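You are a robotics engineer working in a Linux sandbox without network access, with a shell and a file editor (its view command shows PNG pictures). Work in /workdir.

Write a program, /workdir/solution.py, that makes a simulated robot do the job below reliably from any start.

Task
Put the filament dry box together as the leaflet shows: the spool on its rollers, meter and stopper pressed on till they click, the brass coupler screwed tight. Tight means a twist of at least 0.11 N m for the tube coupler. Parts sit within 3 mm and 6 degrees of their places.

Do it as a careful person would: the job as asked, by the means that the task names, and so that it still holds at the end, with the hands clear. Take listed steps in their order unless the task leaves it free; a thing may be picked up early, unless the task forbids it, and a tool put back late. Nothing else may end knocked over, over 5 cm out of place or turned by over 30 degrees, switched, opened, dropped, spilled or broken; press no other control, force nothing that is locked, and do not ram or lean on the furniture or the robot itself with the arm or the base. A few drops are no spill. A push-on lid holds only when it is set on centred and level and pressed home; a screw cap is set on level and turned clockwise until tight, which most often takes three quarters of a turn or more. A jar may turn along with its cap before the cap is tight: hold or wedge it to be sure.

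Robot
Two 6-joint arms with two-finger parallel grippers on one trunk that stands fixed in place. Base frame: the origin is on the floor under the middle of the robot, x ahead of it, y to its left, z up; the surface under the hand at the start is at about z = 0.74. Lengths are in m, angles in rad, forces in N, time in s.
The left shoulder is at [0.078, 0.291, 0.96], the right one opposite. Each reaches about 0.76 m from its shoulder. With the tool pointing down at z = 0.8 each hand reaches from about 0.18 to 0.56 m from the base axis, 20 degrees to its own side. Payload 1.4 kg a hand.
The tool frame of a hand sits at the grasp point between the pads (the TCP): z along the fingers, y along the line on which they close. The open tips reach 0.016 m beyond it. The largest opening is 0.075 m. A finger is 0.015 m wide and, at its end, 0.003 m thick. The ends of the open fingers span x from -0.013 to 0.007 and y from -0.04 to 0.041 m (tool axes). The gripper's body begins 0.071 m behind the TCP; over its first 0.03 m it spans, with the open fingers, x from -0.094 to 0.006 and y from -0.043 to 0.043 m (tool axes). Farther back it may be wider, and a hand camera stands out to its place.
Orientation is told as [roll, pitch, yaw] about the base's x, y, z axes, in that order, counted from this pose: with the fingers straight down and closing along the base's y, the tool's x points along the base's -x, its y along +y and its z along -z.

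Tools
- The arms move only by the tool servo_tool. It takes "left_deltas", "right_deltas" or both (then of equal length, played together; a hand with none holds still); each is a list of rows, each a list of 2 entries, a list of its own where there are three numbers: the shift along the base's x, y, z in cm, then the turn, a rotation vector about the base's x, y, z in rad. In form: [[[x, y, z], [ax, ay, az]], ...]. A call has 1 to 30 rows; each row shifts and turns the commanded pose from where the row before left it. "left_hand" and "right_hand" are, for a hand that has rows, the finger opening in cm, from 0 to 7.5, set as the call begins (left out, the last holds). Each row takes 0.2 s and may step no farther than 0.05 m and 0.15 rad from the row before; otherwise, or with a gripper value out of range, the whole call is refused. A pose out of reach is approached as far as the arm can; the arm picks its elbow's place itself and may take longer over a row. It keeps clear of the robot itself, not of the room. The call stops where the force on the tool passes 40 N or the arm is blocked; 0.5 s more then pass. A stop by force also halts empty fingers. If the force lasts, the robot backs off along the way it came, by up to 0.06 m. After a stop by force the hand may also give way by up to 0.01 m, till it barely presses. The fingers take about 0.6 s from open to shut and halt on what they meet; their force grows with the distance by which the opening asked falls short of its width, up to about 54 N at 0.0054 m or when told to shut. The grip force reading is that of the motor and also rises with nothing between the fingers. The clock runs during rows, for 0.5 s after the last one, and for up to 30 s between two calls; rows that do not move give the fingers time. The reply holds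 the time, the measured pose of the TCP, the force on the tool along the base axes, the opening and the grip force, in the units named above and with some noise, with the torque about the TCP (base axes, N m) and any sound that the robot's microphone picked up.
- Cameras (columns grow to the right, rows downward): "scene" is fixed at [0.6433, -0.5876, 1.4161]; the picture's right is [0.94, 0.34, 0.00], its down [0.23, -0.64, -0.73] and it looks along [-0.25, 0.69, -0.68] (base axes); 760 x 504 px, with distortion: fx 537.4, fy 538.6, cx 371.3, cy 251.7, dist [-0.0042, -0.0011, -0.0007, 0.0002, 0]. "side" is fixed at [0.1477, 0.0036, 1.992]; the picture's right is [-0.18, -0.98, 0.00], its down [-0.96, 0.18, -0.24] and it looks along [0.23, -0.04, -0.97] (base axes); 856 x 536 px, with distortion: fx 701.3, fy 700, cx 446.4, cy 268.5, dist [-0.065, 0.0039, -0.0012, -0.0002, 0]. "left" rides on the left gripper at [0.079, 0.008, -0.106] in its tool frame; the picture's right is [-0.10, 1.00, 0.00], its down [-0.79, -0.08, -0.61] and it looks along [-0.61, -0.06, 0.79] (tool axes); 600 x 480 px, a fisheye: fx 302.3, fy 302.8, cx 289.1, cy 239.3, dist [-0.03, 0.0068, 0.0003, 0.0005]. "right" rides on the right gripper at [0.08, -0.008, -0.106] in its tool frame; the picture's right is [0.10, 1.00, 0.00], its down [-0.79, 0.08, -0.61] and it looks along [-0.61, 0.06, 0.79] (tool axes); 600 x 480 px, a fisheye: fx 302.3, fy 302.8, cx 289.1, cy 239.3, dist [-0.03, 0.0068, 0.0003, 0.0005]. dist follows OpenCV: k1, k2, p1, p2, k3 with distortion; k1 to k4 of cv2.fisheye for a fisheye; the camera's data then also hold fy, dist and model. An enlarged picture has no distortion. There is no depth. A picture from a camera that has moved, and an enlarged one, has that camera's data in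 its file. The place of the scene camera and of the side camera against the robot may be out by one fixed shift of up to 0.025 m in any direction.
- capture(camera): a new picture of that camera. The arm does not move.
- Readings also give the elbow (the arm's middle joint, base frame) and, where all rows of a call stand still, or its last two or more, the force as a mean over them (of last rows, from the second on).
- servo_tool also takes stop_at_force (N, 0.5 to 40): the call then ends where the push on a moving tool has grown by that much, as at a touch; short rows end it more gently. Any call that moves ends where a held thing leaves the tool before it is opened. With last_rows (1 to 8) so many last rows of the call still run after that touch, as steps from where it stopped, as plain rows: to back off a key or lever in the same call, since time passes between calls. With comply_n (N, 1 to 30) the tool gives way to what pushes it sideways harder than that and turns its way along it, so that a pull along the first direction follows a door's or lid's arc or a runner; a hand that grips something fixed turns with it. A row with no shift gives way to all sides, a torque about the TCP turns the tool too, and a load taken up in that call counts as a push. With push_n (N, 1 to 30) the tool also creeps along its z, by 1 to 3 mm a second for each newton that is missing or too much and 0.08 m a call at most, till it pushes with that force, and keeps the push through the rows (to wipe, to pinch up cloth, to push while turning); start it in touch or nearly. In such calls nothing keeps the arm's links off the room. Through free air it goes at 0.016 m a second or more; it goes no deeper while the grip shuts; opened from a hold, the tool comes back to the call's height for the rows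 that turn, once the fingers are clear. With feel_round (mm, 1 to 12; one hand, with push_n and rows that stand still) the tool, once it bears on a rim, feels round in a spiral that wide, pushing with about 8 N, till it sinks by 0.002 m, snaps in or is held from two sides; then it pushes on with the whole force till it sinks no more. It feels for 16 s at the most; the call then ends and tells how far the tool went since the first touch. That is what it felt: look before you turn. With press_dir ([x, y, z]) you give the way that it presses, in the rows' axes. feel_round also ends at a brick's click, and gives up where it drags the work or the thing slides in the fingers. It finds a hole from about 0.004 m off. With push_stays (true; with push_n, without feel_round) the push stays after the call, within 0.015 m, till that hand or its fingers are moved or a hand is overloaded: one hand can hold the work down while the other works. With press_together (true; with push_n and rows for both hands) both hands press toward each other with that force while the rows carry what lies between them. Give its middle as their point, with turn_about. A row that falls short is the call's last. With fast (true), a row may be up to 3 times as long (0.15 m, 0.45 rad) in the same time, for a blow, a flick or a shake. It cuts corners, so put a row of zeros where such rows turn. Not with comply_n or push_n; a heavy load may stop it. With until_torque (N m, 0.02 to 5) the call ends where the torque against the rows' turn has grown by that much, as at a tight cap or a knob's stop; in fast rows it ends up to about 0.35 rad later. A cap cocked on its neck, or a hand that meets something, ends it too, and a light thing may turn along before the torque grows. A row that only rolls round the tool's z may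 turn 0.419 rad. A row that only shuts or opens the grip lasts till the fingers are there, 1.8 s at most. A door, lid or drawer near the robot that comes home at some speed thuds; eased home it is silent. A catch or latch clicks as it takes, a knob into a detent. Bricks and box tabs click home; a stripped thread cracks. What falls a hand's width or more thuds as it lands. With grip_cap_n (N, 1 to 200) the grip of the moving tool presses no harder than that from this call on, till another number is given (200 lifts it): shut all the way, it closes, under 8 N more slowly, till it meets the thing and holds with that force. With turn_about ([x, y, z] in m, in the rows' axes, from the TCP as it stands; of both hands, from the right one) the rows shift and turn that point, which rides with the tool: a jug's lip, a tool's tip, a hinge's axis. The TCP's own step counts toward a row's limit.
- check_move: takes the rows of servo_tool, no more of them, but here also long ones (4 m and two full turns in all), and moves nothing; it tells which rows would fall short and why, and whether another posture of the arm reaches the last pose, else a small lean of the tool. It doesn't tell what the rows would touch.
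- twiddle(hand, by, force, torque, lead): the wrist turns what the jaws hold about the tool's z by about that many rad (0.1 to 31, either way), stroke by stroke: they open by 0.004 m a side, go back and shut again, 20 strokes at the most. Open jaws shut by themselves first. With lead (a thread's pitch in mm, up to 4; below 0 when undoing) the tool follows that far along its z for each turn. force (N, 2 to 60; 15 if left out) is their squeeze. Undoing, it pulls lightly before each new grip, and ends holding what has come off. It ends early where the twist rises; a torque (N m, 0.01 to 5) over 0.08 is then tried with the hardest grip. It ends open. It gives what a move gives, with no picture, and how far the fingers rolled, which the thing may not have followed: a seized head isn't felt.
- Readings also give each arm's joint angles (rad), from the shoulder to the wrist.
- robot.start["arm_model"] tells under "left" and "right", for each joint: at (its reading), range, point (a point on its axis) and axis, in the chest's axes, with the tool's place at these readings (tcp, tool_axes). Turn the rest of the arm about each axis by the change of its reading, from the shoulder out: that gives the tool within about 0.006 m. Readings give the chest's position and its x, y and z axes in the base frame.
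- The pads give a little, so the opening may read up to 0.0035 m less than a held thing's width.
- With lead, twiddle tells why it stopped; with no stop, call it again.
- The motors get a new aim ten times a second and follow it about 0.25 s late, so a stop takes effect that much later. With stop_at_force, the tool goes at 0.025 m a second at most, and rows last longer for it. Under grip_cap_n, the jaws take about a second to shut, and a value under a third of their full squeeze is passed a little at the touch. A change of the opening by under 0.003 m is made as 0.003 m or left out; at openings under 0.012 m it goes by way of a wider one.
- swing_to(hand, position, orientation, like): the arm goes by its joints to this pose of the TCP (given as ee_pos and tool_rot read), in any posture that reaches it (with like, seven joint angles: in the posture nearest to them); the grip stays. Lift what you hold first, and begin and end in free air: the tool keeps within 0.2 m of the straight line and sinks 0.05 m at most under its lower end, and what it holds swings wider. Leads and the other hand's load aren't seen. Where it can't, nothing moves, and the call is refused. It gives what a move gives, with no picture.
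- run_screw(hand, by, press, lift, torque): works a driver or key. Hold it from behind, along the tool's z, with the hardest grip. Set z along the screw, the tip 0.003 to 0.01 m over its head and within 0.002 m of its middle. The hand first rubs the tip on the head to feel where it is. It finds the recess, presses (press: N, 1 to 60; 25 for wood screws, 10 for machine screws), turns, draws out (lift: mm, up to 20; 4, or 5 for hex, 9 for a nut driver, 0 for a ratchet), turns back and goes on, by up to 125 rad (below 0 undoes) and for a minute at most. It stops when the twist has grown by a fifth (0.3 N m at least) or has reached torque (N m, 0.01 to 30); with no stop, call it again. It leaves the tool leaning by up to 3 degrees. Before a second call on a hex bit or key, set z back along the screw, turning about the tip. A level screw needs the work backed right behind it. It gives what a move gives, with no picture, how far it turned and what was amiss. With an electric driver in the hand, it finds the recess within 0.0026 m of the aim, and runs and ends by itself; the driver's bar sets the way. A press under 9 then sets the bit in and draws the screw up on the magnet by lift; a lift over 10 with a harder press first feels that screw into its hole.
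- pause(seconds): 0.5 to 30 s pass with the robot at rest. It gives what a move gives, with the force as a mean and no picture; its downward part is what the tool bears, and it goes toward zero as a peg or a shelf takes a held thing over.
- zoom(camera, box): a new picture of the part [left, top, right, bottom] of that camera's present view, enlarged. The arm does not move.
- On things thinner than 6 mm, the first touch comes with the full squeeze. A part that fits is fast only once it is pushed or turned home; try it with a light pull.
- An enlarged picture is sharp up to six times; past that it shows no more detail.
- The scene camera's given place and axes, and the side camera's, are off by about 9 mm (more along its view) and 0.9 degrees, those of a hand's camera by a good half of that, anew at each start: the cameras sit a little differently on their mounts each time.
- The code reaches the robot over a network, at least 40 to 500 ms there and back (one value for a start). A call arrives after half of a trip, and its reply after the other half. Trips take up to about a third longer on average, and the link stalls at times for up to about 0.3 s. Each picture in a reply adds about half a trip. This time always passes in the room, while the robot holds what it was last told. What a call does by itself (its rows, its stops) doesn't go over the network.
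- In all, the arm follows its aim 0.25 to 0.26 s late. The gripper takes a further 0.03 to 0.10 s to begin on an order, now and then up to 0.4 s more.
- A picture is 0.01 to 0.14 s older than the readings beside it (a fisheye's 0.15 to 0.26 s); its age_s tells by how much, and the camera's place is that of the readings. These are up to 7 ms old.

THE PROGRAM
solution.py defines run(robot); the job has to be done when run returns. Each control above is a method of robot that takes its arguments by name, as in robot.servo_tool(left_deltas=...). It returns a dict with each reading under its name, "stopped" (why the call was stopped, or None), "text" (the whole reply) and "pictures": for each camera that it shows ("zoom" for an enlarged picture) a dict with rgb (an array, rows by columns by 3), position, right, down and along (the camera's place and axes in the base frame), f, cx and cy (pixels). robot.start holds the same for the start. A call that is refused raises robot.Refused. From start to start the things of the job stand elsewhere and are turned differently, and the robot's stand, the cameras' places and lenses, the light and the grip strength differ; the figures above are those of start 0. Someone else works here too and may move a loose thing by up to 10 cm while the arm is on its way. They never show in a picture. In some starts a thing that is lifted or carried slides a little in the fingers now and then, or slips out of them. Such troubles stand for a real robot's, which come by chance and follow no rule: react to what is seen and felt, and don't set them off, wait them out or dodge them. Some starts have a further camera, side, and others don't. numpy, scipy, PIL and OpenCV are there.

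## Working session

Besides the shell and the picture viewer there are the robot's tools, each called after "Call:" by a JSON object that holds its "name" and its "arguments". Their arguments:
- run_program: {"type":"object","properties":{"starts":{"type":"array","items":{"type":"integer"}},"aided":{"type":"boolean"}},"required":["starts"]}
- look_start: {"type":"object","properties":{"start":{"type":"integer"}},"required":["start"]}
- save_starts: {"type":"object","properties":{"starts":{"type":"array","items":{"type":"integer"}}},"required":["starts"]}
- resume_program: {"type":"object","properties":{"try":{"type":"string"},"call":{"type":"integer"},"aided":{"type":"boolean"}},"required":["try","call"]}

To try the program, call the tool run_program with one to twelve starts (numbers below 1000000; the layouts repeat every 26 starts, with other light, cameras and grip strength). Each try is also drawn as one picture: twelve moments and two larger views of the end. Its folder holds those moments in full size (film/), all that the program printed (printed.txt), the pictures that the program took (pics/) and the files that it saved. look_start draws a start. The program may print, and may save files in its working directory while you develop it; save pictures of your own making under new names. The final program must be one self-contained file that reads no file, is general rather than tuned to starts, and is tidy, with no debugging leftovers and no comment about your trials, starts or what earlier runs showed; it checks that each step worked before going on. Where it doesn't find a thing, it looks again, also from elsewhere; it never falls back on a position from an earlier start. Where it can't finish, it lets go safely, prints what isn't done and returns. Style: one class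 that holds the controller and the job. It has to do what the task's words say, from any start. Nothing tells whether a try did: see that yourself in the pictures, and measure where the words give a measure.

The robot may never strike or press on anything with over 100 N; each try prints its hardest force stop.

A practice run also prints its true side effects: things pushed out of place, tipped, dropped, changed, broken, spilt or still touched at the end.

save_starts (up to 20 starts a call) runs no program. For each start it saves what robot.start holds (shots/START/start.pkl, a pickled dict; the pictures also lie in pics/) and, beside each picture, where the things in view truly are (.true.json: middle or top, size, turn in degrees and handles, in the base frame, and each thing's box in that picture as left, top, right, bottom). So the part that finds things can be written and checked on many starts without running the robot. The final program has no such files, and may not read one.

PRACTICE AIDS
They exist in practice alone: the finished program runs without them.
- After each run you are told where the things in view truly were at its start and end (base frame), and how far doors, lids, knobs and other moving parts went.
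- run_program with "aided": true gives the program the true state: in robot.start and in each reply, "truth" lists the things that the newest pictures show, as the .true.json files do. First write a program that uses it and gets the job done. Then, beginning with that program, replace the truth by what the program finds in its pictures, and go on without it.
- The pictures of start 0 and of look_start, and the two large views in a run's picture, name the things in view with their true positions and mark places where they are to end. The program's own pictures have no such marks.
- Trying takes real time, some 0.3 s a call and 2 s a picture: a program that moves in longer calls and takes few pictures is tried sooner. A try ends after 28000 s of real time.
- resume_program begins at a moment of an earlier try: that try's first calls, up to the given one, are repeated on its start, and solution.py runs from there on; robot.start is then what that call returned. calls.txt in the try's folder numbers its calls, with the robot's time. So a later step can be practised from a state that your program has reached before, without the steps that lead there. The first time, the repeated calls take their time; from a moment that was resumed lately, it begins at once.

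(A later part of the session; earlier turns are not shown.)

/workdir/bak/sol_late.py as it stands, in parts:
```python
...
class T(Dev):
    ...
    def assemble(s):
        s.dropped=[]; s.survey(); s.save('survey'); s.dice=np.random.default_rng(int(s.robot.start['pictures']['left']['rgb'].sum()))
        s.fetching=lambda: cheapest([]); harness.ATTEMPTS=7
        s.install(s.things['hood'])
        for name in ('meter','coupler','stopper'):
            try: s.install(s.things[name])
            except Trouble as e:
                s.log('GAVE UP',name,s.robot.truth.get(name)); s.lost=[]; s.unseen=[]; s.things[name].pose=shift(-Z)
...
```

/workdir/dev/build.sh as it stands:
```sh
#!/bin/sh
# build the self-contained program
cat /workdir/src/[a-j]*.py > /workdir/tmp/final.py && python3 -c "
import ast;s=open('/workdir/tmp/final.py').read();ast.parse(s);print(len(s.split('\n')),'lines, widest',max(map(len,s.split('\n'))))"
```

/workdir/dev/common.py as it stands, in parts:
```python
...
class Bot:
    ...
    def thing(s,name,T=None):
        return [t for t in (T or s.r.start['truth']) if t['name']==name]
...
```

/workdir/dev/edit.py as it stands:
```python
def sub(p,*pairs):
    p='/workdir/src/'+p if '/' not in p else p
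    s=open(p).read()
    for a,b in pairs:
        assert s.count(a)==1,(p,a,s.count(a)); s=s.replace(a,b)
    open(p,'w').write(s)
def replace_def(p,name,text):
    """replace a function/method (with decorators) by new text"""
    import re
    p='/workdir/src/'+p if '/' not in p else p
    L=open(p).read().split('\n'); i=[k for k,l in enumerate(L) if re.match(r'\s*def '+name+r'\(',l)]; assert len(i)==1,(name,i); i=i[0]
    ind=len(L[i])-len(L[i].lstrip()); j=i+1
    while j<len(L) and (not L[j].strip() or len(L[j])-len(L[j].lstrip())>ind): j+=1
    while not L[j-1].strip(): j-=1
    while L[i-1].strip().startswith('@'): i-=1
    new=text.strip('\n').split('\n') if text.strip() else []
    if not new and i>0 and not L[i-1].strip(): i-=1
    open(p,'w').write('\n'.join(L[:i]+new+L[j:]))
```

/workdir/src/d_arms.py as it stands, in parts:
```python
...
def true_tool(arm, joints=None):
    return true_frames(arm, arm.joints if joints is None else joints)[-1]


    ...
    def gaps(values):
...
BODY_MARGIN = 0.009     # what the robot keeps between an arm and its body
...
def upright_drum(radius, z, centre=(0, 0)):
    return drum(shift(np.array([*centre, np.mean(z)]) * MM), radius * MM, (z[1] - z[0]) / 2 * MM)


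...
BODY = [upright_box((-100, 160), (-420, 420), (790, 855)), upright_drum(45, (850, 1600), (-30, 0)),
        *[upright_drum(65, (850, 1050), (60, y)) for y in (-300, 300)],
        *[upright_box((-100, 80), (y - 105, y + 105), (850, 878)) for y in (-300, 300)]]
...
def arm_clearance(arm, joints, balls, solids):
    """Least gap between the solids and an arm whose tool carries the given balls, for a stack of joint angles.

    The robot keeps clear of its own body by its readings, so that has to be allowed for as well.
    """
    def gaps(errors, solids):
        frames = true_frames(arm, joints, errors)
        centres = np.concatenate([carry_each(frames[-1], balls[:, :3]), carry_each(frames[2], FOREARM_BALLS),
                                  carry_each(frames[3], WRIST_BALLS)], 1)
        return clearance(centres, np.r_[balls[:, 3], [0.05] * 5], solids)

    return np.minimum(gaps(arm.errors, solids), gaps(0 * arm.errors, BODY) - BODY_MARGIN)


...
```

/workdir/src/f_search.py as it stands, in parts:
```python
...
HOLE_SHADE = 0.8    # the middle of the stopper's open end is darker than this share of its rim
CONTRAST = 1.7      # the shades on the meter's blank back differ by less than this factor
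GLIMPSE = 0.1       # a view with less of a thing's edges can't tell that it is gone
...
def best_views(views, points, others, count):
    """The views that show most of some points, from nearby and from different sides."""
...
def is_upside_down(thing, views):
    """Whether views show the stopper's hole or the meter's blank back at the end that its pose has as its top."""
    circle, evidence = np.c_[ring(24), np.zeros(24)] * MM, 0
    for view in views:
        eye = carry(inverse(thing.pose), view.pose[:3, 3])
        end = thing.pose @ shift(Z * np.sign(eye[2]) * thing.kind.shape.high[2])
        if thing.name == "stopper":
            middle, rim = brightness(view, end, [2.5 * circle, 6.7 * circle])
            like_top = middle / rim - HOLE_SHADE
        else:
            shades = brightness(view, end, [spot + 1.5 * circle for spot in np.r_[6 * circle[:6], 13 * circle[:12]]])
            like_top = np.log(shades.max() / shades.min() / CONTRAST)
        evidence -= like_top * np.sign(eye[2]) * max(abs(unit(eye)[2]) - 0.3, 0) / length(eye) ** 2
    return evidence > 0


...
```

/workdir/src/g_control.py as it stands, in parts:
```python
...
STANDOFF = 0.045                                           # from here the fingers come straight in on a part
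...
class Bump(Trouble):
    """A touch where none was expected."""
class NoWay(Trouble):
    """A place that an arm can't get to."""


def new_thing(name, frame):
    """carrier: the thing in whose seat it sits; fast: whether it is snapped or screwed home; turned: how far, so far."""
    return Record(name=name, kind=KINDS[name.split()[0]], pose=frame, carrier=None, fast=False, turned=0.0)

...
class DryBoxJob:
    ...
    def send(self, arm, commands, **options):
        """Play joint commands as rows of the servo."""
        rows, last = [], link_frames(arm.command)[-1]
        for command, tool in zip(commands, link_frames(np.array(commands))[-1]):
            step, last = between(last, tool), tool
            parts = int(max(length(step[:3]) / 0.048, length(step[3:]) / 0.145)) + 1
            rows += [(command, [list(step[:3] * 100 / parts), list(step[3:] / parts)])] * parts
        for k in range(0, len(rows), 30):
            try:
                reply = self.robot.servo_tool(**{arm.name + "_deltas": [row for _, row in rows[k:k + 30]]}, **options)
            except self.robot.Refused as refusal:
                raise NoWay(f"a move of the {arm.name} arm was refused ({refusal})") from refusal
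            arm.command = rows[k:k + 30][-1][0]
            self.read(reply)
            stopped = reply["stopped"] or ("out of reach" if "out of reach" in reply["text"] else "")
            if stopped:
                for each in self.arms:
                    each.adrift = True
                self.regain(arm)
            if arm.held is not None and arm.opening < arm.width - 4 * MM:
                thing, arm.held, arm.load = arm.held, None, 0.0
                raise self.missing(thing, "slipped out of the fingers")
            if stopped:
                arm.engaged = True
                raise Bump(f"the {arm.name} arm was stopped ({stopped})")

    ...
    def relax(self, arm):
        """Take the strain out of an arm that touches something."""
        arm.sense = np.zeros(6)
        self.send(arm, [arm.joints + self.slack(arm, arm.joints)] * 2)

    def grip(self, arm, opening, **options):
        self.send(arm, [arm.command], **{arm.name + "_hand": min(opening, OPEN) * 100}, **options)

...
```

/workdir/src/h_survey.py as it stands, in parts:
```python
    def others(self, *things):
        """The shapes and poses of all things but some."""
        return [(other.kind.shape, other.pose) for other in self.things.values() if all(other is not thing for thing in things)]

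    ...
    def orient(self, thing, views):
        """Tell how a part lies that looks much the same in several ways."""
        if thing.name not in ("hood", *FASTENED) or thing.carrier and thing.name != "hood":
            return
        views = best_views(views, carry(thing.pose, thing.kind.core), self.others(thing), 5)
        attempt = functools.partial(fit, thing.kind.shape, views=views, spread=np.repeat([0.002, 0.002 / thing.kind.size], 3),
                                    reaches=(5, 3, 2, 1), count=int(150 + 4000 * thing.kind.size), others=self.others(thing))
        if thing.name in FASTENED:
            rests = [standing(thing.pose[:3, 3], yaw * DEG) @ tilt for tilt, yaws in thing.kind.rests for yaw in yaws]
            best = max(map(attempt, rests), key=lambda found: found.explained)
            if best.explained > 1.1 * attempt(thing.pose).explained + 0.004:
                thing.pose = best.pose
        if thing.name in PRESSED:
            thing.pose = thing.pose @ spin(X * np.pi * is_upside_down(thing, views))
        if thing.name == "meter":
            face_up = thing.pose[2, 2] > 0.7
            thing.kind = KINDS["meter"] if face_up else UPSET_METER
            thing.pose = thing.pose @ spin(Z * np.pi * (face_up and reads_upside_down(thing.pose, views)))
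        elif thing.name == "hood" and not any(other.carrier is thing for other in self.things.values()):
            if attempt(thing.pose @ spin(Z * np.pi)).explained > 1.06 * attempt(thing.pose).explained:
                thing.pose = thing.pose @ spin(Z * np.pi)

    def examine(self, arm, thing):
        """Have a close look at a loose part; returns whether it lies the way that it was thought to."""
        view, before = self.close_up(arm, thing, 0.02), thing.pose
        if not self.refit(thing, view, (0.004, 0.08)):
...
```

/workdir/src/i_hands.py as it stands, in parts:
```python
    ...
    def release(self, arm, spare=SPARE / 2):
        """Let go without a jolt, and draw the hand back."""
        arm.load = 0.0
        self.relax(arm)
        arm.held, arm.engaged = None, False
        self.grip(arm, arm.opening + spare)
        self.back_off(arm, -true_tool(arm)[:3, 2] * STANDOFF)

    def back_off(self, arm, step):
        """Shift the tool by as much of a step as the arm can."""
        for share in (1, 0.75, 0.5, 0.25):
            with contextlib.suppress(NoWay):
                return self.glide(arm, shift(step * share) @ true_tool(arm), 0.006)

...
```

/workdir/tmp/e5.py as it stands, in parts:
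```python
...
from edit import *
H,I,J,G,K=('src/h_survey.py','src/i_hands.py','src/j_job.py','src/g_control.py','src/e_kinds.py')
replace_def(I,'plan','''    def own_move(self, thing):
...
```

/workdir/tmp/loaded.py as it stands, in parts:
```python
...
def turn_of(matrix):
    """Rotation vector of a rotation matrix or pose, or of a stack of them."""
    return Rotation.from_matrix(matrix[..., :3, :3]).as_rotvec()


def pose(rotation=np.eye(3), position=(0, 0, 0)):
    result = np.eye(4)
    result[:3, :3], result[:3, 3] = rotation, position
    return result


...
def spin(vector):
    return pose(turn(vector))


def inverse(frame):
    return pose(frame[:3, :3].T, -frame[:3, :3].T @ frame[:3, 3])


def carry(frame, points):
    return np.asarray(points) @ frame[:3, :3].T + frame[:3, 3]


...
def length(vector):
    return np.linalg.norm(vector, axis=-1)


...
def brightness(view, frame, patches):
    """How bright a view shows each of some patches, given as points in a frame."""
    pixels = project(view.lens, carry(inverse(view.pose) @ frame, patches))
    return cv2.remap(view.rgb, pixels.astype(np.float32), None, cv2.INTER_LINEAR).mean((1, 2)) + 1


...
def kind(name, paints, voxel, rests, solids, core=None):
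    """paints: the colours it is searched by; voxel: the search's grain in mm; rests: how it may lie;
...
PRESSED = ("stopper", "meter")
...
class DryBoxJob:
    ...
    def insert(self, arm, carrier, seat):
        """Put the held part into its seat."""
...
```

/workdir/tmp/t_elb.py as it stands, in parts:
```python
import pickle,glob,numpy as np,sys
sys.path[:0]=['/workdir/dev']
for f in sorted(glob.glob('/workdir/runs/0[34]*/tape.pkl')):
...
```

```bash
cd /workdir; cat > tmp/e1.py <<'E'
import sys; sys.path.insert(0,'/workdir/dev')
from edit import *
sub('src/f_search.py',
("CONTRAST = 1.7      # the shades on the meter's blank back differ by less than this factor","CONTRAST = 1.55     # the meter's display is brighter than its rim by more than this factor"),
("""            shades = brightness(view, end, [spot + 1.5 * circle for spot in np.r_[6 * circle[:6], 13 * circle[:12]]])
            like_top = np.log(shades.max() / shades.min() / CONTRAST)
""","""            middle, rim = (np.median(brightness(view, end, radius * circle[:, None] + circle)) for radius in (7.5, 17.5))
            like_top = np.log(middle / rim / CONTRAST)
"""))
sub('src/h_survey.py',
("""        views = best_views(views, carry(thing.pose, thing.kind.core), self.others(thing), 5)
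""","""        views, before = best_views(views, carry(thing.pose, thing.kind.core), self.others(thing), 5), thing.pose
"""),
("""                thing.pose = best.pose
        if thing.name in PRESSED:
""","""                thing.pose = best.pose @ spin(X * np.pi * (thing.name in PRESSED and best.pose[:3, 2] @ before[:3, 2] < -0.7))
        if thing.name in PRESSED:
"""),
("""                thing.pose = thing.pose @ spin(Z * np.pi)

    def examine""","""                thing.pose = thing.pose @ spin(Z * np.pi)
        alike = thing.pose @ thing.kind.turns
        thing.pose = alike[length(turn_of(alike @ inverse(before))).argmin()]

    def examine"""))
sub('src/g_control.py',
('''    """A place that an arm can't get to."""
''','''    """A place that an arm can't get to."""


class Limit(Bump, NoWay):
    """A move that the robot has cut short by itself."""
'''),
("""                raise Bump(f"the {arm.name} arm was stopped ({stopped})")""","""                raise (Bump if reply["stopped"] else Limit)(f"the {arm.name} arm was stopped ({stopped})")"""))
sub('src/i_hands.py',
("""        arm.load = 0.0
        self.relax(arm)
        arm.held, arm.engaged = None, False
        self.grip(arm, arm.opening + spare)
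        self.back_off(arm, -true_tool(arm)[:3, 2] * STANDOFF)
""","""        arm.load = 0.0
        self.relax(arm)
        arm.held = None
        self.grip(arm, arm.opening + spare)
        self.back_off(arm, -true_tool(arm)[:3, 2] * STANDOFF)
        arm.engaged = False
"""))
sub('src/d_arms.py',
("""    The robot keeps clear of its own body by its readings, so that has to be allowed for as well.
""","""    The robot keeps clear of its own body and of the other arm's shoulder by its readings, so that is allowed for as well.
"""),
("""    return np.minimum(gaps(arm.errors, solids), gaps(0 * arm.errors, BODY) - BODY_MARGIN)""",
"""    shoulder = upright_drum(92, (850, 1100), (60, -300 * arm.side))
    return np.minimum(gaps(arm.errors, solids), gaps(0 * arm.errors, [*BODY, shoulder]) - BODY_MARGIN)"""))
E
python tmp/e1.py; grep -n "SMALL" src/*.py; grep -n "NoWay\|Bump" src/*.py | cut -c1-140
```

```text
src/e_kinds.py:171:SMALL = ("stopper", "coupler")
src/g_control.py:28:class Bump(Trouble):
src/g_control.py:32:class NoWay(Trouble):
src/g_control.py:36:class Limit(Bump, NoWay):
src/g_control.py:127:                raise NoWay(f"a move of the {arm.name} arm was refused ({refusal})") from refusal
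src/g_control.py:140:                raise (Bump if reply["stopped"] else Limit)(f"the {arm.name} arm was stopped ({stopped})")
src/g_control.py:186:            raise Bump(f"the {arm.name} hand met something")
src/g_control.py:197:            raise NoWay(f"the {arm.name} arm doesn't reach there")
src/g_control.py:270:            raise NoWay(f"the {arm.name} arm doesn't reach there")
src/g_control.py:281:        raise NoWay(f"no clear way for the {arm.name} arm")
src/h_survey.py:89:            with contextlib.suppress(NoWay):
src/h_survey.py:92:        raise NoWay(f"no place for the {arm.name} hand to look from")
src/h_survey.py:182:            with contextlib.suppress(NoWay):
src/i_hands.py:250:        raise NoWay(f"the {arm.held.name} can't be set down from this grasp")
src/i_hands.py:298:            with contextlib.suppress(NoWay):
src/i_hands.py:312:            with contextlib.suppress(Bump):
src/i_hands.py:327:            with contextlib.suppress(NoWay):
src/j_job.py:49:            with contextlib.suppress(NoWay):
src/j_job.py:112:            raise NoWay(f"no hand gets at the {thing.name} to press it")
src/j_job.py:199:                with contextlib.suppress(NoWay):
```

```bash
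cd /workdir; sed -i '/^SMALL = /d' src/e_kinds.py; grep -n "SMALL" dev/*.py bak/sol_late.py bak/sol_upset.py | head; sh dev/build.sh; cp -r src bak/src_044; sed -e "s/s.fetching=lambda: cheapest(\[\]); harness.ATTEMPTS=7/harness.ATTEMPTS=10/" bak/sol_late.py > solution.py; grep -n ATTEMPTS solution.py; cat dev/sum2.sh
```

```text
2322 lines, widest 140
13:        harness.ATTEMPTS=10
#!/bin/bash
r=$1; shift
for s in "$@"; do echo "== $s"; grep -E "GAVE|DROP|PLACED|TAKE|Trying|Giving|STRAY|Traceback|Error|found" runs/${r}_start$s/log.txt | sed -E "s/^\[([0-9]+) [0-9]+s\] +/\1 /; s/\[\{'name.*'centre': (\[[^]]*\]).*'tilt': ([0-9]+).*/\1 t\2/; s/ cost ([0-9.]+) width ([0-9]+) tilt / \1 w\2 t/; s/TAKE //; s/ to (base|hood)//; s/ left/ L/; s/ right/ R/; s/Trying again: the /!! /; s/cartridge /car/; s/roller /rol/; s/found .*z-axis \[[^]]*\]/found/; s/ to board/>b/; s/PLACED ([a-z]+).*/OK/; s/DROP [a-z]+ \[.* ([0-9]+)\.\]/DROP z\1/; s/ ([0-9]+\.[0-9])[0-9]+ w/ \1 w/g; s/, /,/g; s/0\.([0-9])/.\1/g" | grep -v "let fall" | sed -E 's/^[0-9]+ (stopper|meter|coupler|hood|spool|car|rol)/\1/' | uniq -c | sed -E 's/^ +1 //; s/^ +([0-9]+) /\1x /' | paste -sd'|' | cut -c1-${W:-1200}; done
```

Call:
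{"name": "run_program", "arguments": {"starts": [3,9,22,25,16,7,14,20], "aided": true}}

```text
start 3: the program ran to its end; ended at 1682 s after 715 calls; force stops 0; side effects: dry stopper on the floor; picture: runs/044_start3/film.png
truly, at the start (base frame, m): roller base middle [0.506, 0.067, 0.76], turned 177.0 degrees; spool roller middle [0.375, -0.303, 0.753], turned -50.0 degrees; desiccant cartridge middle [0.431, -0.1, 0.775], turned 130.0 degrees; spool roller middle [0.352, -0.219, 0.758], turned 92.0 degrees; desiccant cartridge middle [0.363, 0.095, 0.775], turned -130.0 degrees; sample spool middle [0.441, -0.322, 0.791], turned 136.0 degrees; clear hood middle [0.474, 0.208, 0.829], turned -1.0 degrees; humidity meter middle [0.552, -0.052, 0.754], turned -154.0 degrees; outlet stopper middle [0.309, 0.048, 0.754], turned -5.0 degrees; tube coupler middle [0.397, 0.3, 0.752], turned 12.0 degrees; folded blue t-shirt middle [0.455, 0.445, 0.771], turned -89.0 degrees; blue t-shirt middle [0.487, -0.501, 0.777], its own corners (two of the hem, then the upper outer ends) [[0.464, -0.53, 0.745], [0.474, -0.471, 0.745], [0.458, -0.412, 0.745], [0.534, -0.546, 0.745]], the middle of its top edge [0.501, -0.475, 0.804], 19% lying open; folded blue t-shirt middle [0.465, 0.45, 0.75], turned -91.0 degrees; shirt basket middle [0.48, -0.492, 0.77], turned -90.0 degrees; dry box kit board middle [0.447, 0.003, 0.743], turned -91.0 degrees; roller rest middle [0.369, -0.191, 0.752], turned -91.0 degrees
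truly, at the end (base frame, m): roller base middle [0.51, 0.065, 0.76], turned 178.0 degrees; spool roller middle [0.375, -0.303, 0.753], turned -50.0 degrees; desiccant cartridge middle [0.431, -0.1, 0.775], turned 130.0 degrees; spool roller middle [0.353, -0.219, 0.758], turned 92.0 degrees; desiccant cartridge middle [0.364, 0.095, 0.775], turned -130.0 degrees; sample spool middle [0.441, -0.322, 0.791], turned 136.0 degrees; clear hood middle [0.511, 0.064, 0.837], turned 177.0 degrees; humidity meter middle [0.572, 0.061, 0.906], turned 178.0 degrees; outlet stopper middle [-0.224, 0.632, 0.009], turned 42.0 degrees; tube coupler middle [0.434, 0.052, 0.909], turned 106.0 degrees; folded blue t-shirt middle [0.455, 0.445, 0.771], turned -89.0 degrees; folded blue t-shirt middle [0.465, 0.45, 0.75], turned -91.0 degrees; blue t-shirt middle [0.487, -0.502, 0.777], its own corners (two of the hem, then the upper outer ends) [[0.464, -0.531, 0.745], [0.474, -0.472, 0.745], [0.458, -0.412, 0.745], [0.534, -0.547, 0.745]], the middle of its top edge [0.501, -0.475, 0.804], 19% lying open; shirt basket middle [0.48, -0.492, 0.77], turned -90.0 degrees; roller rest middle [0.369, -0.191, 0.752], turned -91.0 degrees

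start 9: the program ran to its end; ended at 2379 s after 857 calls; force stops 0; side effects: dry stopper on the floor; picture: runs/044_start9/film.png
truly, at the start (base frame, m): roller base middle [0.563, 0.04, 0.76], turned -93.0 degrees; spool roller middle [0.434, -0.166, 0.759], turned -90.0 degrees; desiccant cartridge middle [0.655, -0.076, 0.775], turned -87.0 degrees; spool roller middle [0.435, -0.318, 0.75], turned 161.0 degrees; desiccant cartridge middle [0.423, -0.117, 0.775], turned -76.0 degrees; sample spool middle [0.58, -0.335, 0.795], turned -163.0 degrees; clear hood middle [0.52, 0.221, 0.829], turned -10.0 degrees; humidity meter middle [0.381, 0.063, 0.754], turned 11.0 degrees; outlet stopper middle [0.365, -0.018, 0.754], turned 45.0 degrees; tube coupler middle [0.365, 0.158, 0.755], turned 85.0 degrees; roller rest middle [0.434, -0.195, 0.752], turned -90.0 degrees; dry box kit board middle [0.51, 0.0, 0.743], turned -90.0 degrees; spool cradle middle [0.59, -0.2, 0.753], turned -90.0 degrees; folded blue t-shirt middle [0.505, 0.445, 0.771], turned -89.0 degrees; folded blue t-shirt middle [0.515, 0.449, 0.75], turned -91.0 degrees
truly, at the end (base frame, m): roller base middle [0.563, 0.04, 0.76], turned -93.0 degrees; spool roller middle [0.434, -0.166, 0.759], turned -90.0 degrees; desiccant cartridge middle [0.655, -0.076, 0.775], turned -87.0 degrees; spool roller middle [0.435, -0.318, 0.75], turned 161.0 degrees; desiccant cartridge middle [0.423, -0.117, 0.775], turned -76.0 degrees; sample spool middle [0.58, -0.335, 0.795], turned -163.0 degrees; clear hood middle [0.563, 0.04, 0.837], turned 87.0 degrees; humidity meter middle [0.56, -0.022, 0.906], turned 87.0 degrees; outlet stopper middle [0.407, 0.015,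 0.009], turned -124.0 degrees; tube coupler middle [0.552, 0.117, 0.909], turned 140.0 degrees; folded blue t-shirt middle [0.505, 0.445, 0.771], turned -89.0 degrees; folded blue t-shirt middle [0.515, 0.449, 0.75], turned -91.0 degrees; blue t-shirt middle [0.538, -0.502, 0.776], its own corners (two of the hem, then the upper outer ends) [[0.514, -0.53, 0.745], [0.525, -0.471, 0.745], [0.509, -0.412, 0.745], [0.584, -0.547, 0.745]], the middle of its top edge [0.552, -0.475, 0.804], 19% lying open; shirt basket middle [0.53, -0.492, 0.77], turned -90.0 degrees; roller rest middle [0.434, -0.195, 0.752], turned -90.0 degrees

start 22: the program ran to its end; ended at 2532 s after 880 calls; force stops 0; side effects: dry stopper on the floor; dry coupler on the floor; picture: runs/044_start22/film.png
truly, at the start (base frame, m): roller base middle [0.454, -0.126, 0.76], turned -9.0 degrees; spool roller middle [0.293, -0.44, 0.753], turned 31.0 degrees; desiccant cartridge middle [0.493, -0.252, 0.775], turned 121.0 degrees; spool roller middle [0.427, -0.488, 0.75], turned 90.0 degrees; desiccant cartridge middle [0.248, -0.145, 0.775], turned -4.0 degrees; sample spool middle [0.463, -0.358, 0.809], turned -93.0 degrees; clear hood middle [0.442, 0.056, 0.829], turned 54.0 degrees; humidity meter middle [0.394, -0.293, 0.754], turned -98.0 degrees; outlet stopper middle [0.264, -0.271, 0.754], turned -121.0 degrees; tube coupler middle [0.306, 0.072, 0.755], turned 162.0 degrees; roller rest middle [0.307, -0.346, 0.752], turned -93.0 degrees; dry box kit board middle [0.393, -0.155, 0.743], turned -93.0 degrees; spool cradle middle [0.463, -0.358, 0.753], turned -93.0 degrees; folded blue t-shirt middle [0.405, 0.295, 0.771], turned -89.0 degrees;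 folded blue t-shirt middle [0.415, 0.299, 0.75], turned -91.0 degrees; dry box leaflet middle [0.694, -0.151, 0.873], turned -88.0 degrees
truly, at the end (base frame, m): roller base middle [0.453, -0.126, 0.76], turned -10.0 degrees; spool roller middle [0.293, -0.44, 0.753], turned 31.0 degrees; desiccant cartridge middle [0.493, -0.252, 0.775], turned 121.0 degrees; spool roller middle [0.427, -0.488, 0.75], turned 90.0 degrees; desiccant cartridge middle [0.248, -0.145, 0.775], turned -4.0 degrees; sample spool middle [0.463, -0.358, 0.809], turned -93.0 degrees; clear hood middle [0.453, -0.126, 0.837], turned 170.0 degrees; humidity meter middle [0.514, -0.136, 0.906], turned 170.0 degrees; outlet stopper middle [0.585, 0.755, 0.009], turned 17.0 degrees; tube coupler middle [-0.336, -0.438, 0.011], turned 121.0 degrees; roller rest middle [0.307, -0.345, 0.752], turned -93.0 degrees; blue t-shirt middle [0.438, -0.649, 0.777], its own corners (two of the hem, then the upper outer ends) [[0.414, -0.678, 0.745], [0.425, -0.619, 0.745], [0.408, -0.56, 0.745], [0.484, -0.695, 0.745]], the middle of its top edge [0.452, -0.622, 0.804], 19% lying open; folded blue t-shirt middle [0.405, 0.295, 0.771], turned -89.0 degrees; shirt basket middle [0.43, -0.64, 0.77], turned -90.0 degrees; folded blue t-shirt middle [0.415, 0.299, 0.75], turned -91.0 degrees; spool cradle middle [0.463, -0.358, 0.753], turned -93.0 degrees

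start 25: the program ran to its end; ended at 2098 s after 806 calls; force stops 0; side effects: dry stopper on the floor; picture: runs/044_start25/film.png
truly, at the start (base frame, m): roller base middle [0.492, -0.097, 0.76], turned -89.0 degrees; spool roller middle [0.433, -0.422, 0.75], turned 39.0 degrees; desiccant cartridge middle [0.597, 0.002, 0.775], turned 78.0 degrees; spool roller middle [0.349, -0.38, 0.754], turned -167.0 degrees; desiccant cartridge middle [0.579, -0.158, 0.775], turned 13.0 degrees; sample spool middle [0.544, -0.297, 0.809], turned -89.0 degrees; clear hood middle [0.485, 0.108, 0.829], turned 1.0 degrees; humidity meter middle [0.3, -0.26, 0.752], turned 30.0 degrees; outlet stopper middle [0.325, 0.16, 0.754], turned 155.0 degrees; tube coupler middle [0.393, -0.205, 0.755], turned 168.0 degrees; roller rest middle [0.388, -0.293, 0.752], turned -89.0 degrees; dry box kit board middle [0.462, -0.098, 0.743], turned -89.0 degrees; folded blue t-shirt middle [0.455, 0.345, 0.771], turned -89.0 degrees; spool cradle middle [0.544, -0.297, 0.753], turned -89.0 degrees; folded blue t-shirt middle [0.465, 0.35, 0.75], turned -91.0 degrees
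truly, at the end (base frame, m): roller base middle [0.495, -0.097, 0.76], turned -88.0 degrees; spool roller middle [0.398, -0.442, 0.75], turned -147.0 degrees; desiccant cartridge middle [0.597, 0.002, 0.775], turned 78.0 degrees; spool roller middle [0.349, -0.38, 0.754], turned -168.0 degrees; desiccant cartridge middle [0.579, -0.158, 0.775], turned 13.0 degrees; sample spool middle [0.345, -0.132, 0.806], turned 92.0 degrees; clear hood middle [0.496, -0.096, 0.837], turned -88.0 degrees; humidity meter middle [0.494, -0.034, 0.906], turned -88.0 degrees; outlet stopper middle [0.251, 0.187, 0.008], turned -103.0 degrees; tube coupler middle [0.515, -0.172, 0.909], turned -118.0 degrees; blue t-shirt middle [0.488, -0.599, 0.777], its own corners (two of the hem, then the upper outer ends) [[0.464, -0.628, 0.745], [0.475, -0.569, 0.745], [0.458, -0.51, 0.745], [0.534, -0.645, 0.745]], the middle of its top edge [0.502, -0.572, 0.804], 19% lying open; shirt basket middle [0.48, -0.59, 0.77], turned -90.0 degrees; roller rest middle [0.388, -0.293, 0.752], turned -89.0 degrees; folded blue t-shirt middle [0.455, 0.345, 0.771], turned -89.0 degrees; folded blue t-shirt middle [0.465, 0.35, 0.75], turned -91.0 degrees; spool cradle middle [0.545, -0.297, 0.753], turned -90.0 degrees

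start 16: the program ran to its end; ended at 1645 s after 632 calls; force stops 0; side effects: none; picture: runs/044_start16/film.png
truly, at the start (base frame, m): roller base middle [0.475, -0.106, 0.76], turned -89.0 degrees; spool roller middle [0.372, -0.274, 0.759], turned -89.0 degrees; desiccant cartridge middle [0.344, -0.153, 0.775], turned 2.0 degrees; spool roller middle [0.369, -0.411, 0.754], turned 160.0 degrees; desiccant cartridge middle [0.323, -0.009, 0.775], turned 170.0 degrees; sample spool middle [0.561, -0.437, 0.795], turned 13.0 degrees; clear hood middle [0.466, 0.099, 0.829], turned 1.0 degrees; humidity meter middle [0.57, -0.157, 0.754], turned 127.0 degrees; outlet stopper middle [0.606, -0.048, 0.748], turned 92.0 degrees; tube coupler middle [0.297, -0.126, 0.755], turned -143.0 degrees; roller rest middle [0.373, -0.303, 0.752], turned -89.0 degrees; blue t-shirt middle [0.488, -0.602, 0.776], its own corners (two of the hem, then the upper outer ends) [[0.464, -0.63, 0.745], [0.475, -0.571, 0.745], [0.459, -0.512, 0.745], [0.534, -0.647, 0.745]], the middle of its top edge [0.502, -0.576, 0.804], 19% lying open; shirt basket middle [0.48, -0.592, 0.77], turned -90.0 degrees; dry box kit board middle [0.445, -0.106, 0.743], turned -89.0 degrees; spool cradle middle [0.529, -0.305, 0.753], turned -89.0 degrees; folded blue t-shirt middle [0.455, 0.345, 0.771], turned -89.0 degrees
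truly, at the end (base frame, m): roller base middle [0.478, -0.104, 0.76], turned -88.0 degrees; spool roller middle [0.373, -0.274, 0.759], turned -89.0 degrees; desiccant cartridge middle [0.376, 0.116, 0.775], turned -40.0 degrees; spool roller middle [0.372, -0.412, 0.753], turned 160.0 degrees; desiccant cartridge middle [0.324, -0.009, 0.775], turned 170.0 degrees; sample spool middle [0.561, -0.437, 0.795], turned 13.0 degrees; clear hood middle [0.479, -0.103, 0.837], turned -88.0 degrees; humidity meter middle [0.477, -0.041, 0.906], turned -88.0 degrees; outlet stopper middle [0.458, -0.15, 0.906], turned 142.0 degrees; tube coupler middle [0.497, -0.179, 0.909], turned -115.0 degrees; folded blue t-shirt middle [0.455, 0.345, 0.771], turned -89.0 degrees; roller rest middle [0.374, -0.303, 0.752], turned -89.0 degrees; blue t-shirt middle [0.488, -0.602, 0.776], its own corners (two of the hem, then the upper outer ends) [[0.464, -0.63, 0.745], [0.475, -0.571, 0.745], [0.459, -0.512, 0.745], [0.534, -0.647, 0.745]], the middle of its top edge [0.502, -0.576, 0.804], 19% lying open; shirt basket middle [0.48, -0.592, 0.77], turned -90.0 degrees; folded blue t-shirt middle [0.465, 0.35, 0.75], turned -91.0 degrees; spool cradle middle [0.53, -0.305, 0.753], turned -89.0 degrees

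start 7: the program ran to its end; ended at 1176 s after 517 calls; force stops 0; side effects: none; picture: runs/044_start7/film.png
truly, at the start (base frame, m): roller base middle [0.485, 0.049, 0.76], turned -88.0 degrees; spool roller middle [0.453, -0.257, 0.754], turned -7.0 degrees; desiccant cartridge middle [0.335, 0.003, 0.775], turned 109.0 degrees; spool roller middle [0.344, -0.143, 0.758], turned -99.0 degrees; desiccant cartridge middle [0.388, -0.059, 0.775], turned -153.0 degrees; sample spool middle [0.544, -0.285, 0.794], turned 176.0 degrees; clear hood middle [0.499, 0.232, 0.829], turned 178.0 degrees; humidity meter middle [0.352, 0.25, 0.754], turned 110.0 degrees; outlet stopper middle [0.564, -0.068, 0.754], turned -88.0 degrees; tube coupler middle [0.574, 0.093, 0.755], turned -131.0 degrees; blue t-shirt middle [0.487, -0.454, 0.776], its own corners (two of the hem, then the upper outer ends) [[0.463, -0.482, 0.745], [0.474, -0.423, 0.745], [0.459, -0.364, 0.745], [0.533, -0.5, 0.745]], the middle of its top edge [0.502, -0.427, 0.803], 19% lying open; shirt basket middle [0.479, -0.444, 0.77], turned -90.0 degrees; dry box kit board middle [0.455, 0.048, 0.743], turned -88.0 degrees; folded blue t-shirt middle [0.455, 0.495, 0.771], turned -89.0 degrees; folded blue t-shirt middle [0.465, 0.499, 0.75], turned -91.0 degrees; roller rest middle [0.387, -0.15, 0.752], turned -88.0 degrees
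truly, at the end (base frame, m): roller base middle [0.489, 0.052, 0.76], turned -89.0 degrees; spool roller middle [0.451, -0.257, 0.753], turned -8.0 degrees; desiccant cartridge middle [0.335, 0.003, 0.775], turned 109.0 degrees; spool roller middle [0.344, -0.145, 0.758], turned -98.0 degrees; desiccant cartridge middle [0.389, -0.059, 0.775], turned -153.0 degrees; sample spool middle [0.544, -0.285, 0.794], turned 176.0 degrees; clear hood middle [0.49, 0.051, 0.837], turned 91.0 degrees; humidity meter middle [0.619, -0.03, 0.752], turned 155.0 degrees; outlet stopper middle [0.511, 0.097, 0.906], turned -16.0 degrees; tube coupler middle [0.472, 0.127, 0.909], turned -102.0 degrees; folded blue t-shirt middle [0.455, 0.495, 0.771], turned -89.0 degrees; folded blue t-shirt middle [0.465, 0.499, 0.75], turned -91.0 degrees; blue t-shirt middle [0.487, -0.454, 0.776], its own corners (two of the hem, then the upper outer ends) [[0.463, -0.482, 0.745], [0.474, -0.423, 0.745], [0.459, -0.364, 0.745], [0.533, -0.5, 0.745]], the middle of its top edge [0.502, -0.427, 0.803], 19% lying open; shirt basket middle [0.479, -0.444, 0.77], turned -90.0 degrees; roller rest middle [0.387, -0.15, 0.752], turned -88.0 degrees

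start 14: the program ran to its end; ended at 875 s after 438 calls; force stops 0; side effects: none; picture: runs/044_start14/film.png
truly, at the start (base frame, m): roller base middle [0.418, 0.008, 0.76], turned -175.0 degrees; spool roller middle [0.307, -0.29, 0.753], turned 6.0 degrees; desiccant cartridge middle [0.273, 0.072, 0.775], turned -26.0 degrees; spool roller middle [0.228, -0.264, 0.755], turned 159.0 degrees; desiccant cartridge middle [0.403, 0.106, 0.775], turned -29.0 degrees; sample spool middle [0.441, -0.197, 0.809], turned -89.0 degrees; clear hood middle [0.392, 0.231, 0.829], turned 10.0 degrees; humidity meter middle [0.199, 0.22, 0.753], turned -8.0 degrees; outlet stopper middle [0.218, 0.02, 0.754], turned 31.0 degrees; tube coupler middle [0.271, 0.125, 0.755], turned 80.0 degrees; roller rest middle [0.286, -0.194, 0.752], turned -89.0 degrees; dry box kit board middle [0.357, 0.001, 0.743], turned -89.0 degrees; spool cradle middle [0.441, -0.197, 0.753], turned -89.0 degrees; folded blue t-shirt middle [0.355, 0.445, 0.771], turned -89.0 degrees; folded blue t-shirt middle [0.365, 0.45, 0.75], turned -91.0 degrees; dry box leaflet middle [0.677, 0.069, 0.873], turned -85.0 degrees
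truly, at the end (base frame, m): roller base middle [0.415, 0.006, 0.76], turned 177.0 degrees; spool roller middle [0.307, -0.29, 0.753], turned 6.0 degrees; desiccant cartridge middle [0.273, 0.072, 0.775], turned -26.0 degrees; spool roller middle [0.228, -0.264, 0.755], turned 159.0 degrees; desiccant cartridge middle [0.403, 0.106, 0.775], turned -29.0 degrees; sample spool middle [0.441, -0.197, 0.809], turned -89.0 degrees; clear hood middle [0.415, 0.007, 0.837], turned -3.0 degrees; humidity meter middle [0.353, 0.01, 0.906], turned -2.0 degrees; outlet stopper middle [0.46, -0.017, 0.906], turned -58.0 degrees; tube coupler middle [0.491, 0.019, 0.909], turned 150.0 degrees; folded blue t-shirt middle [0.355, 0.445, 0.771], turned -89.0 degrees; blue t-shirt middle [0.388, -0.499, 0.777], its own corners (two of the hem, then the upper outer ends) [[0.364, -0.528, 0.745], [0.375, -0.469, 0.745], [0.358, -0.41, 0.745], [0.434, -0.545, 0.745]], the middle of its top edge [0.402, -0.472, 0.804], 19% lying open; shirt basket middle [0.38, -0.49, 0.77], turned -90.0 degrees; folded blue t-shirt middle [0.365, 0.45, 0.75], turned -91.0 degrees; roller rest middle [0.286, -0.194, 0.752], turned -89.0 degrees; spool cradle middle [0.441, -0.197, 0.753], turned -89.0 degrees

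start 20: the program ran to its end; ended at 2055 s after 750 calls; force stops 0; side effects: dry coupler on the floor; picture: runs/044_start20/film.png
truly, at the start (base frame, m): roller base middle [0.48, -0.106, 0.76], turned -92.0 degrees; spool roller middle [0.369, -0.269, 0.759], turned -92.0 degrees; desiccant cartridge middle [0.35, 0.109, 0.775], turned -103.0 degrees; spool roller middle [0.354, -0.333, 0.758], turned 1.0 degrees; desiccant cartridge middle [0.362, -0.065, 0.775], turned 97.0 degrees; sample spool middle [0.511, -0.415, 0.802], turned 126.0 degrees; clear hood middle [0.512, 0.091, 0.829], turned 3.0 degrees; humidity meter middle [0.591, -0.175, 0.754], turned 176.0 degrees; outlet stopper middle [0.282, 0.002, 0.748], turned -91.0 degrees; tube coupler middle [0.323, 0.037, 0.755], turned 88.0 degrees; roller rest middle [0.368, -0.298, 0.752], turned -92.0 degrees; dry box kit board middle [0.45, -0.106, 0.743], turned -92.0 degrees; folded blue t-shirt middle [0.455, 0.345, 0.771], turned -89.0 degrees; blue t-shirt middle [0.488, -0.602, 0.776], its own corners (two of the hem, then the upper outer ends) [[0.464, -0.63, 0.745], [0.475, -0.571, 0.745], [0.459, -0.512, 0.745], [0.534, -0.647, 0.745]], the middle of its top edge [0.502, -0.576, 0.804], 19% lying open; shirt basket middle [0.48, -0.591, 0.77], turned -90.0 degrees; folded blue t-shirt middle [0.465, 0.349, 0.75], turned -91.0 degrees
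truly, at the end (base frame, m): roller base middle [0.48, -0.106, 0.76], turned -92.0 degrees; spool roller middle [0.369, -0.269, 0.759], turned -92.0 degrees; desiccant cartridge middle [0.349, 0.018, 0.775], turned -90.0 degrees; spool roller middle [0.354, -0.332, 0.758], turned 0.0 degrees; desiccant cartridge middle [0.362, -0.065, 0.775], turned 98.0 degrees; sample spool middle [0.327, -0.158, 0.806], turned -89.0 degrees; clear hood middle [0.481, -0.105, 0.837], turned -92.0 degrees; humidity meter middle [0.484, -0.043, 0.906], turned -92.0 degrees; outlet stopper middle [0.462, 0.007, 0.754], turned 95.0 degrees; tube coupler middle [0.795, -0.095, 0.011], turned 152.0 degrees; folded blue t-shirt middle [0.455, 0.345, 0.771], turned -89.0 degrees; roller rest middle [0.368, -0.299, 0.752], turned -92.0 degrees; blue t-shirt middle [0.488, -0.602, 0.776], its own corners (two of the hem, then the upper outer ends) [[0.464, -0.63, 0.745], [0.475, -0.571, 0.745], [0.459, -0.512, 0.745], [0.534, -0.647, 0.745]], the middle of its top edge [0.502, -0.576, 0.804], 19% lying open; shirt basket middle [0.48, -0.592, 0.77], turned -90.0 degrees; folded blue t-shirt middle [0.465, 0.349, 0.75], turned -91.0 degrees; spool cradle middle [0.537, -0.289, 0.753], turned -101.0 degrees
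```

```bash
cd /workdir; cp bak/final_040.py solution.py; W=1100 bash dev/sum2.sh 044 3 9 22 25 16 7 14 20
```

```text
== 3
hood L 3.2 w44 t0>b|hood L 1.2 w44 t45|98 OK|meter L 1.4 w41 t39|113 DROP z926|122 found [([.553,-.025,.754],0)]|meter R 4.8 w41 t41>b|meter L 1.1 w41 t30|158 DROP z920|167 found [([.443,.147,.754],180)]|meter L 8.0 w41 t29>b|meter R 5.2 w41 t50>b|!! meter is not where it was.|200 found [([.406,-.054,.754],180)]|meter R 5.3 w41 t49>b|meter L 1.1 w41 t21>b|meter R 3.1 w41 t7>b|!! meter lies otherwise than it seemed.|meter L 1.1 w41 t30|meter L 1.2 w41 t40|356 GAVE UP meter [.572,.061,.906] t0|coupler L .2 w22 t5|372 DROP z886|381 found [([.422,.128,.755],0)]|coupler L .7 w22 t30|394 DROP z895|403 found [([.493,.16,.755],0)]|coupler L .5 w22 t20|445 OK|stopper L .2 w17 t0|456 DROP z950|465 found [([.643,.167,.75],151)]|stopper L .3 w17 t10|!! stopper is not where it was.|486 found [([.643,.167,.75],151)]|!! stopper can't be grasped as it seems to lie.|497 found [([.643,.167,.75],151)]|stopper L 9.5 w17 t46>b|stopper L 8.4 w17 t29>b|stopper L 5.2 w17 t6>b|stopper L 1.9 w17 t40|584 DROP z891|627 found [([-.224,.632,.009],90)]|!! stopper can't be grasped as it seems to lie.|2x !! stopper 
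== 9
hood L 5.5 w14 t9>b|hood L 1.5 w44 t50|103 OK|meter R 1.4 w41 t39|120 DROP z974|129 found [([.484,-.047,.754],0)]|meter R 5.0 w41 t40>b|meter R 1.4 w41 t40|166 DROP z922|    STRAY car2 .13 .57|177 found [([.488,.019,.754],180)]|meter L 5.1 w41 t27>b|meter R .8 w41 t40>b|meter L 3.3 w41 t2>b|!! meter is not where it was.|234 found [([.432,.022,.754],0)]|meter L 3.3 w41 t2>b|meter R 1.3 w41 t40|287 OK|coupler L .6 w22 t29|299 DROP z916|    STRAY car1 .14 .93|308 found [([.475,.15,.755],0)]|coupler L 1.1 w22 t36|321 DROP z897|330 found [([.418,.196,.757],122)]|coupler L 7.2 w22 t34>b|!! coupler lies otherwise than it seemed.|!! coupler is not where it was.|342 found [([.418,.196,.757],122)]|coupler L 7.3 w22 t38>b|!! coupler lies otherwise than it seemed.|!! coupler is not where it was.|354 found [([.418,.196,.757],122)]|coupler L 6.0 w22 t8>b|coupler L 3.3 w22 t32|444 OK|stopper L 1.1 w17 t39|455 DROP z948|!! stopper was not found.|2x     STRAY spool .15 .83|3x !! stopper was not found.|    STRAY car2 .14 1.24|5x !! stopper was not found.|856 GAVE UP stopper [.407,.015,.009] t90
== 22
hood L 4.0 w14 t5>b|hood R .9 w44 t40|104 OK|meter R 2.6 w41 t1>b|meter R .6 w41 t19|134 DROP z947|143 found [([.29,-.222,.754],180)]|meter R 9.1 w41 t26>b|meter R 5.8 w41 t14>b|meter L 1.9 w41 t41>b|meter R 1.2 w41 t19|225 DROP z902|234 found [([.291,-.023,.754],0)]|meter R 1.3 w41 t21|281 OK|coupler R .2 w22 t5|290 DROP z948|299 found [([.38,-.086,.906],180)]|coupler L 8.1 w22 t51>b|coupler R 4.3 w18 t2>b|!! coupler slipped out of the fingers.|349 found [([.308,.092,.757],90)]|coupler R 1.7 w22 t41|366 DROP z920|!! coupler was not found.|    STRAY car1 .13 .88|418 found [([-.336,-.438,.011],90)]|!! coupler is not where it was.|4x !! coupler was not found.|597 GAVE UP coupler [-.336,-.438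,.011] t90|stopper R .3 w17 t1|609 DROP z838|    STRAY coupler .03 1.47|618 found [([.281,-.262,.754],180)]|stopper R 8.5 w17 t26>b|stopper R 5.3 w15 t2>b|stopper L 2.1 w17 t40|681 DROP z929|    STRAY coupler .01 1.46|    STRAY coupler .01 2.92|    STRAY coupler .02 2.94|!! stopper was not found.|    STRAY coupler .05 2.22|    STRAY coupler .04 2.93|    STRAY coupler .03 2.78|!! stopper was not foun
== 25
hood R 1.6 w44 t45|86 OK|meter R .9 w41 t19|99 DROP z841|108 found [([.29,-.249,.761],90)]|meter R 3.3 w41 t5>b|meter R .7 w41 t41>b|meter R .8 w41 t20|167 DROP z916|176 found [([.357,-.101,.754],180)]|meter R 4.0 w41 t25>b|meter L .7 w41 t37>b|meter R 2.3 w41 t42|248 OK|coupler R .3 w22 t7|260 DROP z923|    STRAY rol2 .02 1.48|    STRAY rol2 .01 2.62|279 found [([.446,-.416,.751],122)]|coupler R 3.6 w22 t53|297 DROP z917|306 found [([.509,-.224,.755],0)]|spool R 1.9 w44 t5>b|coupler R 1.8 w22 t50|397 OK|stopper R .5 w17 t20|409 DROP z885|6x !! stopper was not found.|    STRAY car1 .15 1.71|3x !! stopper was not found.|804 GAVE UP stopper [.251,.187,.008] t180
== 16
stopper R 4.4 w17 t30>b|meter R .7 w41 t19>b|hood R 1.3 w44 t40|126 OK|meter R .8 w41 t19|!! meter was missed by the fingers.|149 found [([.398,-.213,.754],0)]|meter R 1.3 w41 t43|158 DROP z934|167 found [([.406,-.223,.754],0)]|meter R .7 w41 t17|180 DROP z944|190 found [([.486,.02,.754],180)]|meter L 9.1 w41 t31>b|meter R 6.2 w41 t50>b|meter L 1.1 w41 t22>b|meter R .7 w41 t22|!! meter lies otherwise than it seemed.|meter R .7 w41 t20|299 OK|coupler R .2 w22 t12|313 DROP z892|322 found [([.392,-.146,.755],180)]|car1 R 7.7 w22 t19>b|coupler R 8.6 w22 t51>b|coupler L 5.6 w22 t31>b|coupler R 2.6 w22 t40|408 DROP z995|419 found [([.64,.136,.749],180)]|coupler L 9.2 w22 t52>b|!! L hand met something.|coupler L 8.3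 w22 t50>b|coupler R 4.9 w22 t18>b|coupler R 1.5 w22 t51|522 OK|stopper R 3.1 w17 t31|538 DROP z937|547 found [([.411,-.223,.755],90)]|stopper R 6.6 w17 t10>b|stopper R 3.3 w17 t31|591 DROP z941|600 found [([.405,-.159,.754],0)]|stopper R 1.4 w17 t31|631 OK
== 7
stopper R 1.3 w17 t32>b|coupler L 1.2 w22 t29>b|hood L 2.5 w14 t49|158 OK|meter L .9 w41 t28|168 DROP z877|177 found [([.39,.174,.754],0)]|meter L .9 w41 t28|188 DROP z945|198 found [([.619,-.03,.752],12)]|!! meter can't be grasped as it seems to lie.|206 found [([.619,-.03,.752],12)]|!! meter can't be grasped as it seems to lie.|214 found [([.619,-.03,.752],12)]|!! meter can't be grasped as it seems to lie.|222 found [([.619,-.03,.752],12)]|!! meter can't be grasped as it seems to lie.|230 found [([.619,-.03,.752],12)]|!! meter can't be grasped as it seems to lie.|238 found [([.619,-.03,.752],12)]|!! meter can't be grasped as it seems to lie.|246 found [([.619,-.03,.752],12)]|!! meter can't be grasped as it seems to lie.|254 found [([.619,-.03,.752],12)]|!! meter can't be grasped as it seems to lie.|254 GAVE UP meter [.619,-.03,.752] t12|coupler L .3 w22 t9|268 DROP z890|    STRAY meter .03 3.56|277 found [([.383,.121,.755],180)]|coupler L .7 w22 t20|289 DROP z813|    STRAY meter .02 3.54|298 found [([.376,.097,.757],90)]|coupler L 4.8 w18 t43>b|coupler L 1.7 w22 t41|352 OK|stopper 
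== 14
hood L .7 w44 t35|85 OK|meter L 2.5 w41 t10>b|!! meter lies otherwise than it seemed.|meter L 6.5 w41 t24>b|!! meter lies otherwise than it seemed.|meter L 2.5 w41 t17>b|meter L .3 w41 t9|117 DROP z892|126 found [([.381,.158,.754],0)]|meter L .3 w41 t11|136 DROP z912|145 found [([.344,.185,.754],0)]|meter L .3 w41 t10|174 OK|coupler L .9 w22 t21|188 DROP z885|197 found [([.223,.143,.755],0)]|coupler L 1.0 w22 t22|207 DROP z895|216 found [([.251,.131,.755],0)]|coupler L .7 w22 t29|259 OK|stopper L 1.0 w17 t23|270 DROP z946|292 found [([.451,-.008,.905],0)]|stopper L .8 w17 t26|304 DROP z925|315 found [([.451,-.003,.906],90)]|stopper R 1.8 w17 t48|!! hood is not where it was.|360 found [([.414,.005,.837],0)]|stopper R .7 w17 t20|437 OK
== 20
stopper R 3.1 w17 t4>b|!! stopper lies otherwise than it seemed.|stopper L 2.6 w17 t3>b|hood R 2.1 w44 t50|!! hood slipped out of the fingers.|    STRAY coupler .00 2.27|89 found [([.499,.059,.829],0)]|hood R 1.2 w44 t40|130 OK|meter R 3.3 w41 t20>b|meter R .6 w41 t22|167 DROP z939|    STRAY spool .14 .53|186 found [([.476,-.254,.754],0)]|spool R 1.1 w44 t13>b|meter R 1.0 w41 t18|224 DROP z910|233 found [([.478,-.301,.754],0)]|meter R .8 w41 t19|262 OK|coupler R .2 w22 t2|275 DROP z937|285 found [([.484,-.17,.908],148)]|coupler R 7.0 w22 t25>b|coupler L 8.4 w22 t29>b|coupler L 4.3 w18 t1>b|coupler R 1.7 w22 t39|371 DROP z966|    STRAY rol2 .15 1.58|    STRAY rol2 .14 2.21|    STRAY rol2 .15 2.73|2x !! coupler was not found.|    STRAY rol2 .15 2.06|2x !! coupler was not found.|558 found [([.795,-.095,.011],90)]|!! coupler is not where it was.|563 GAVE UP coupler [.795,-.095,.011] t90|stopper L 5.1 w15 t1>b|stopper R 2.4 w17 t39|!! stopper can't be set down from this grasp.|stopper R 2.5 w17 t39|630 DROP z948|    STRAY coupler .01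 .74|641 found [([.484,.122,.755],90)]|stopper L 5.3 w15
```

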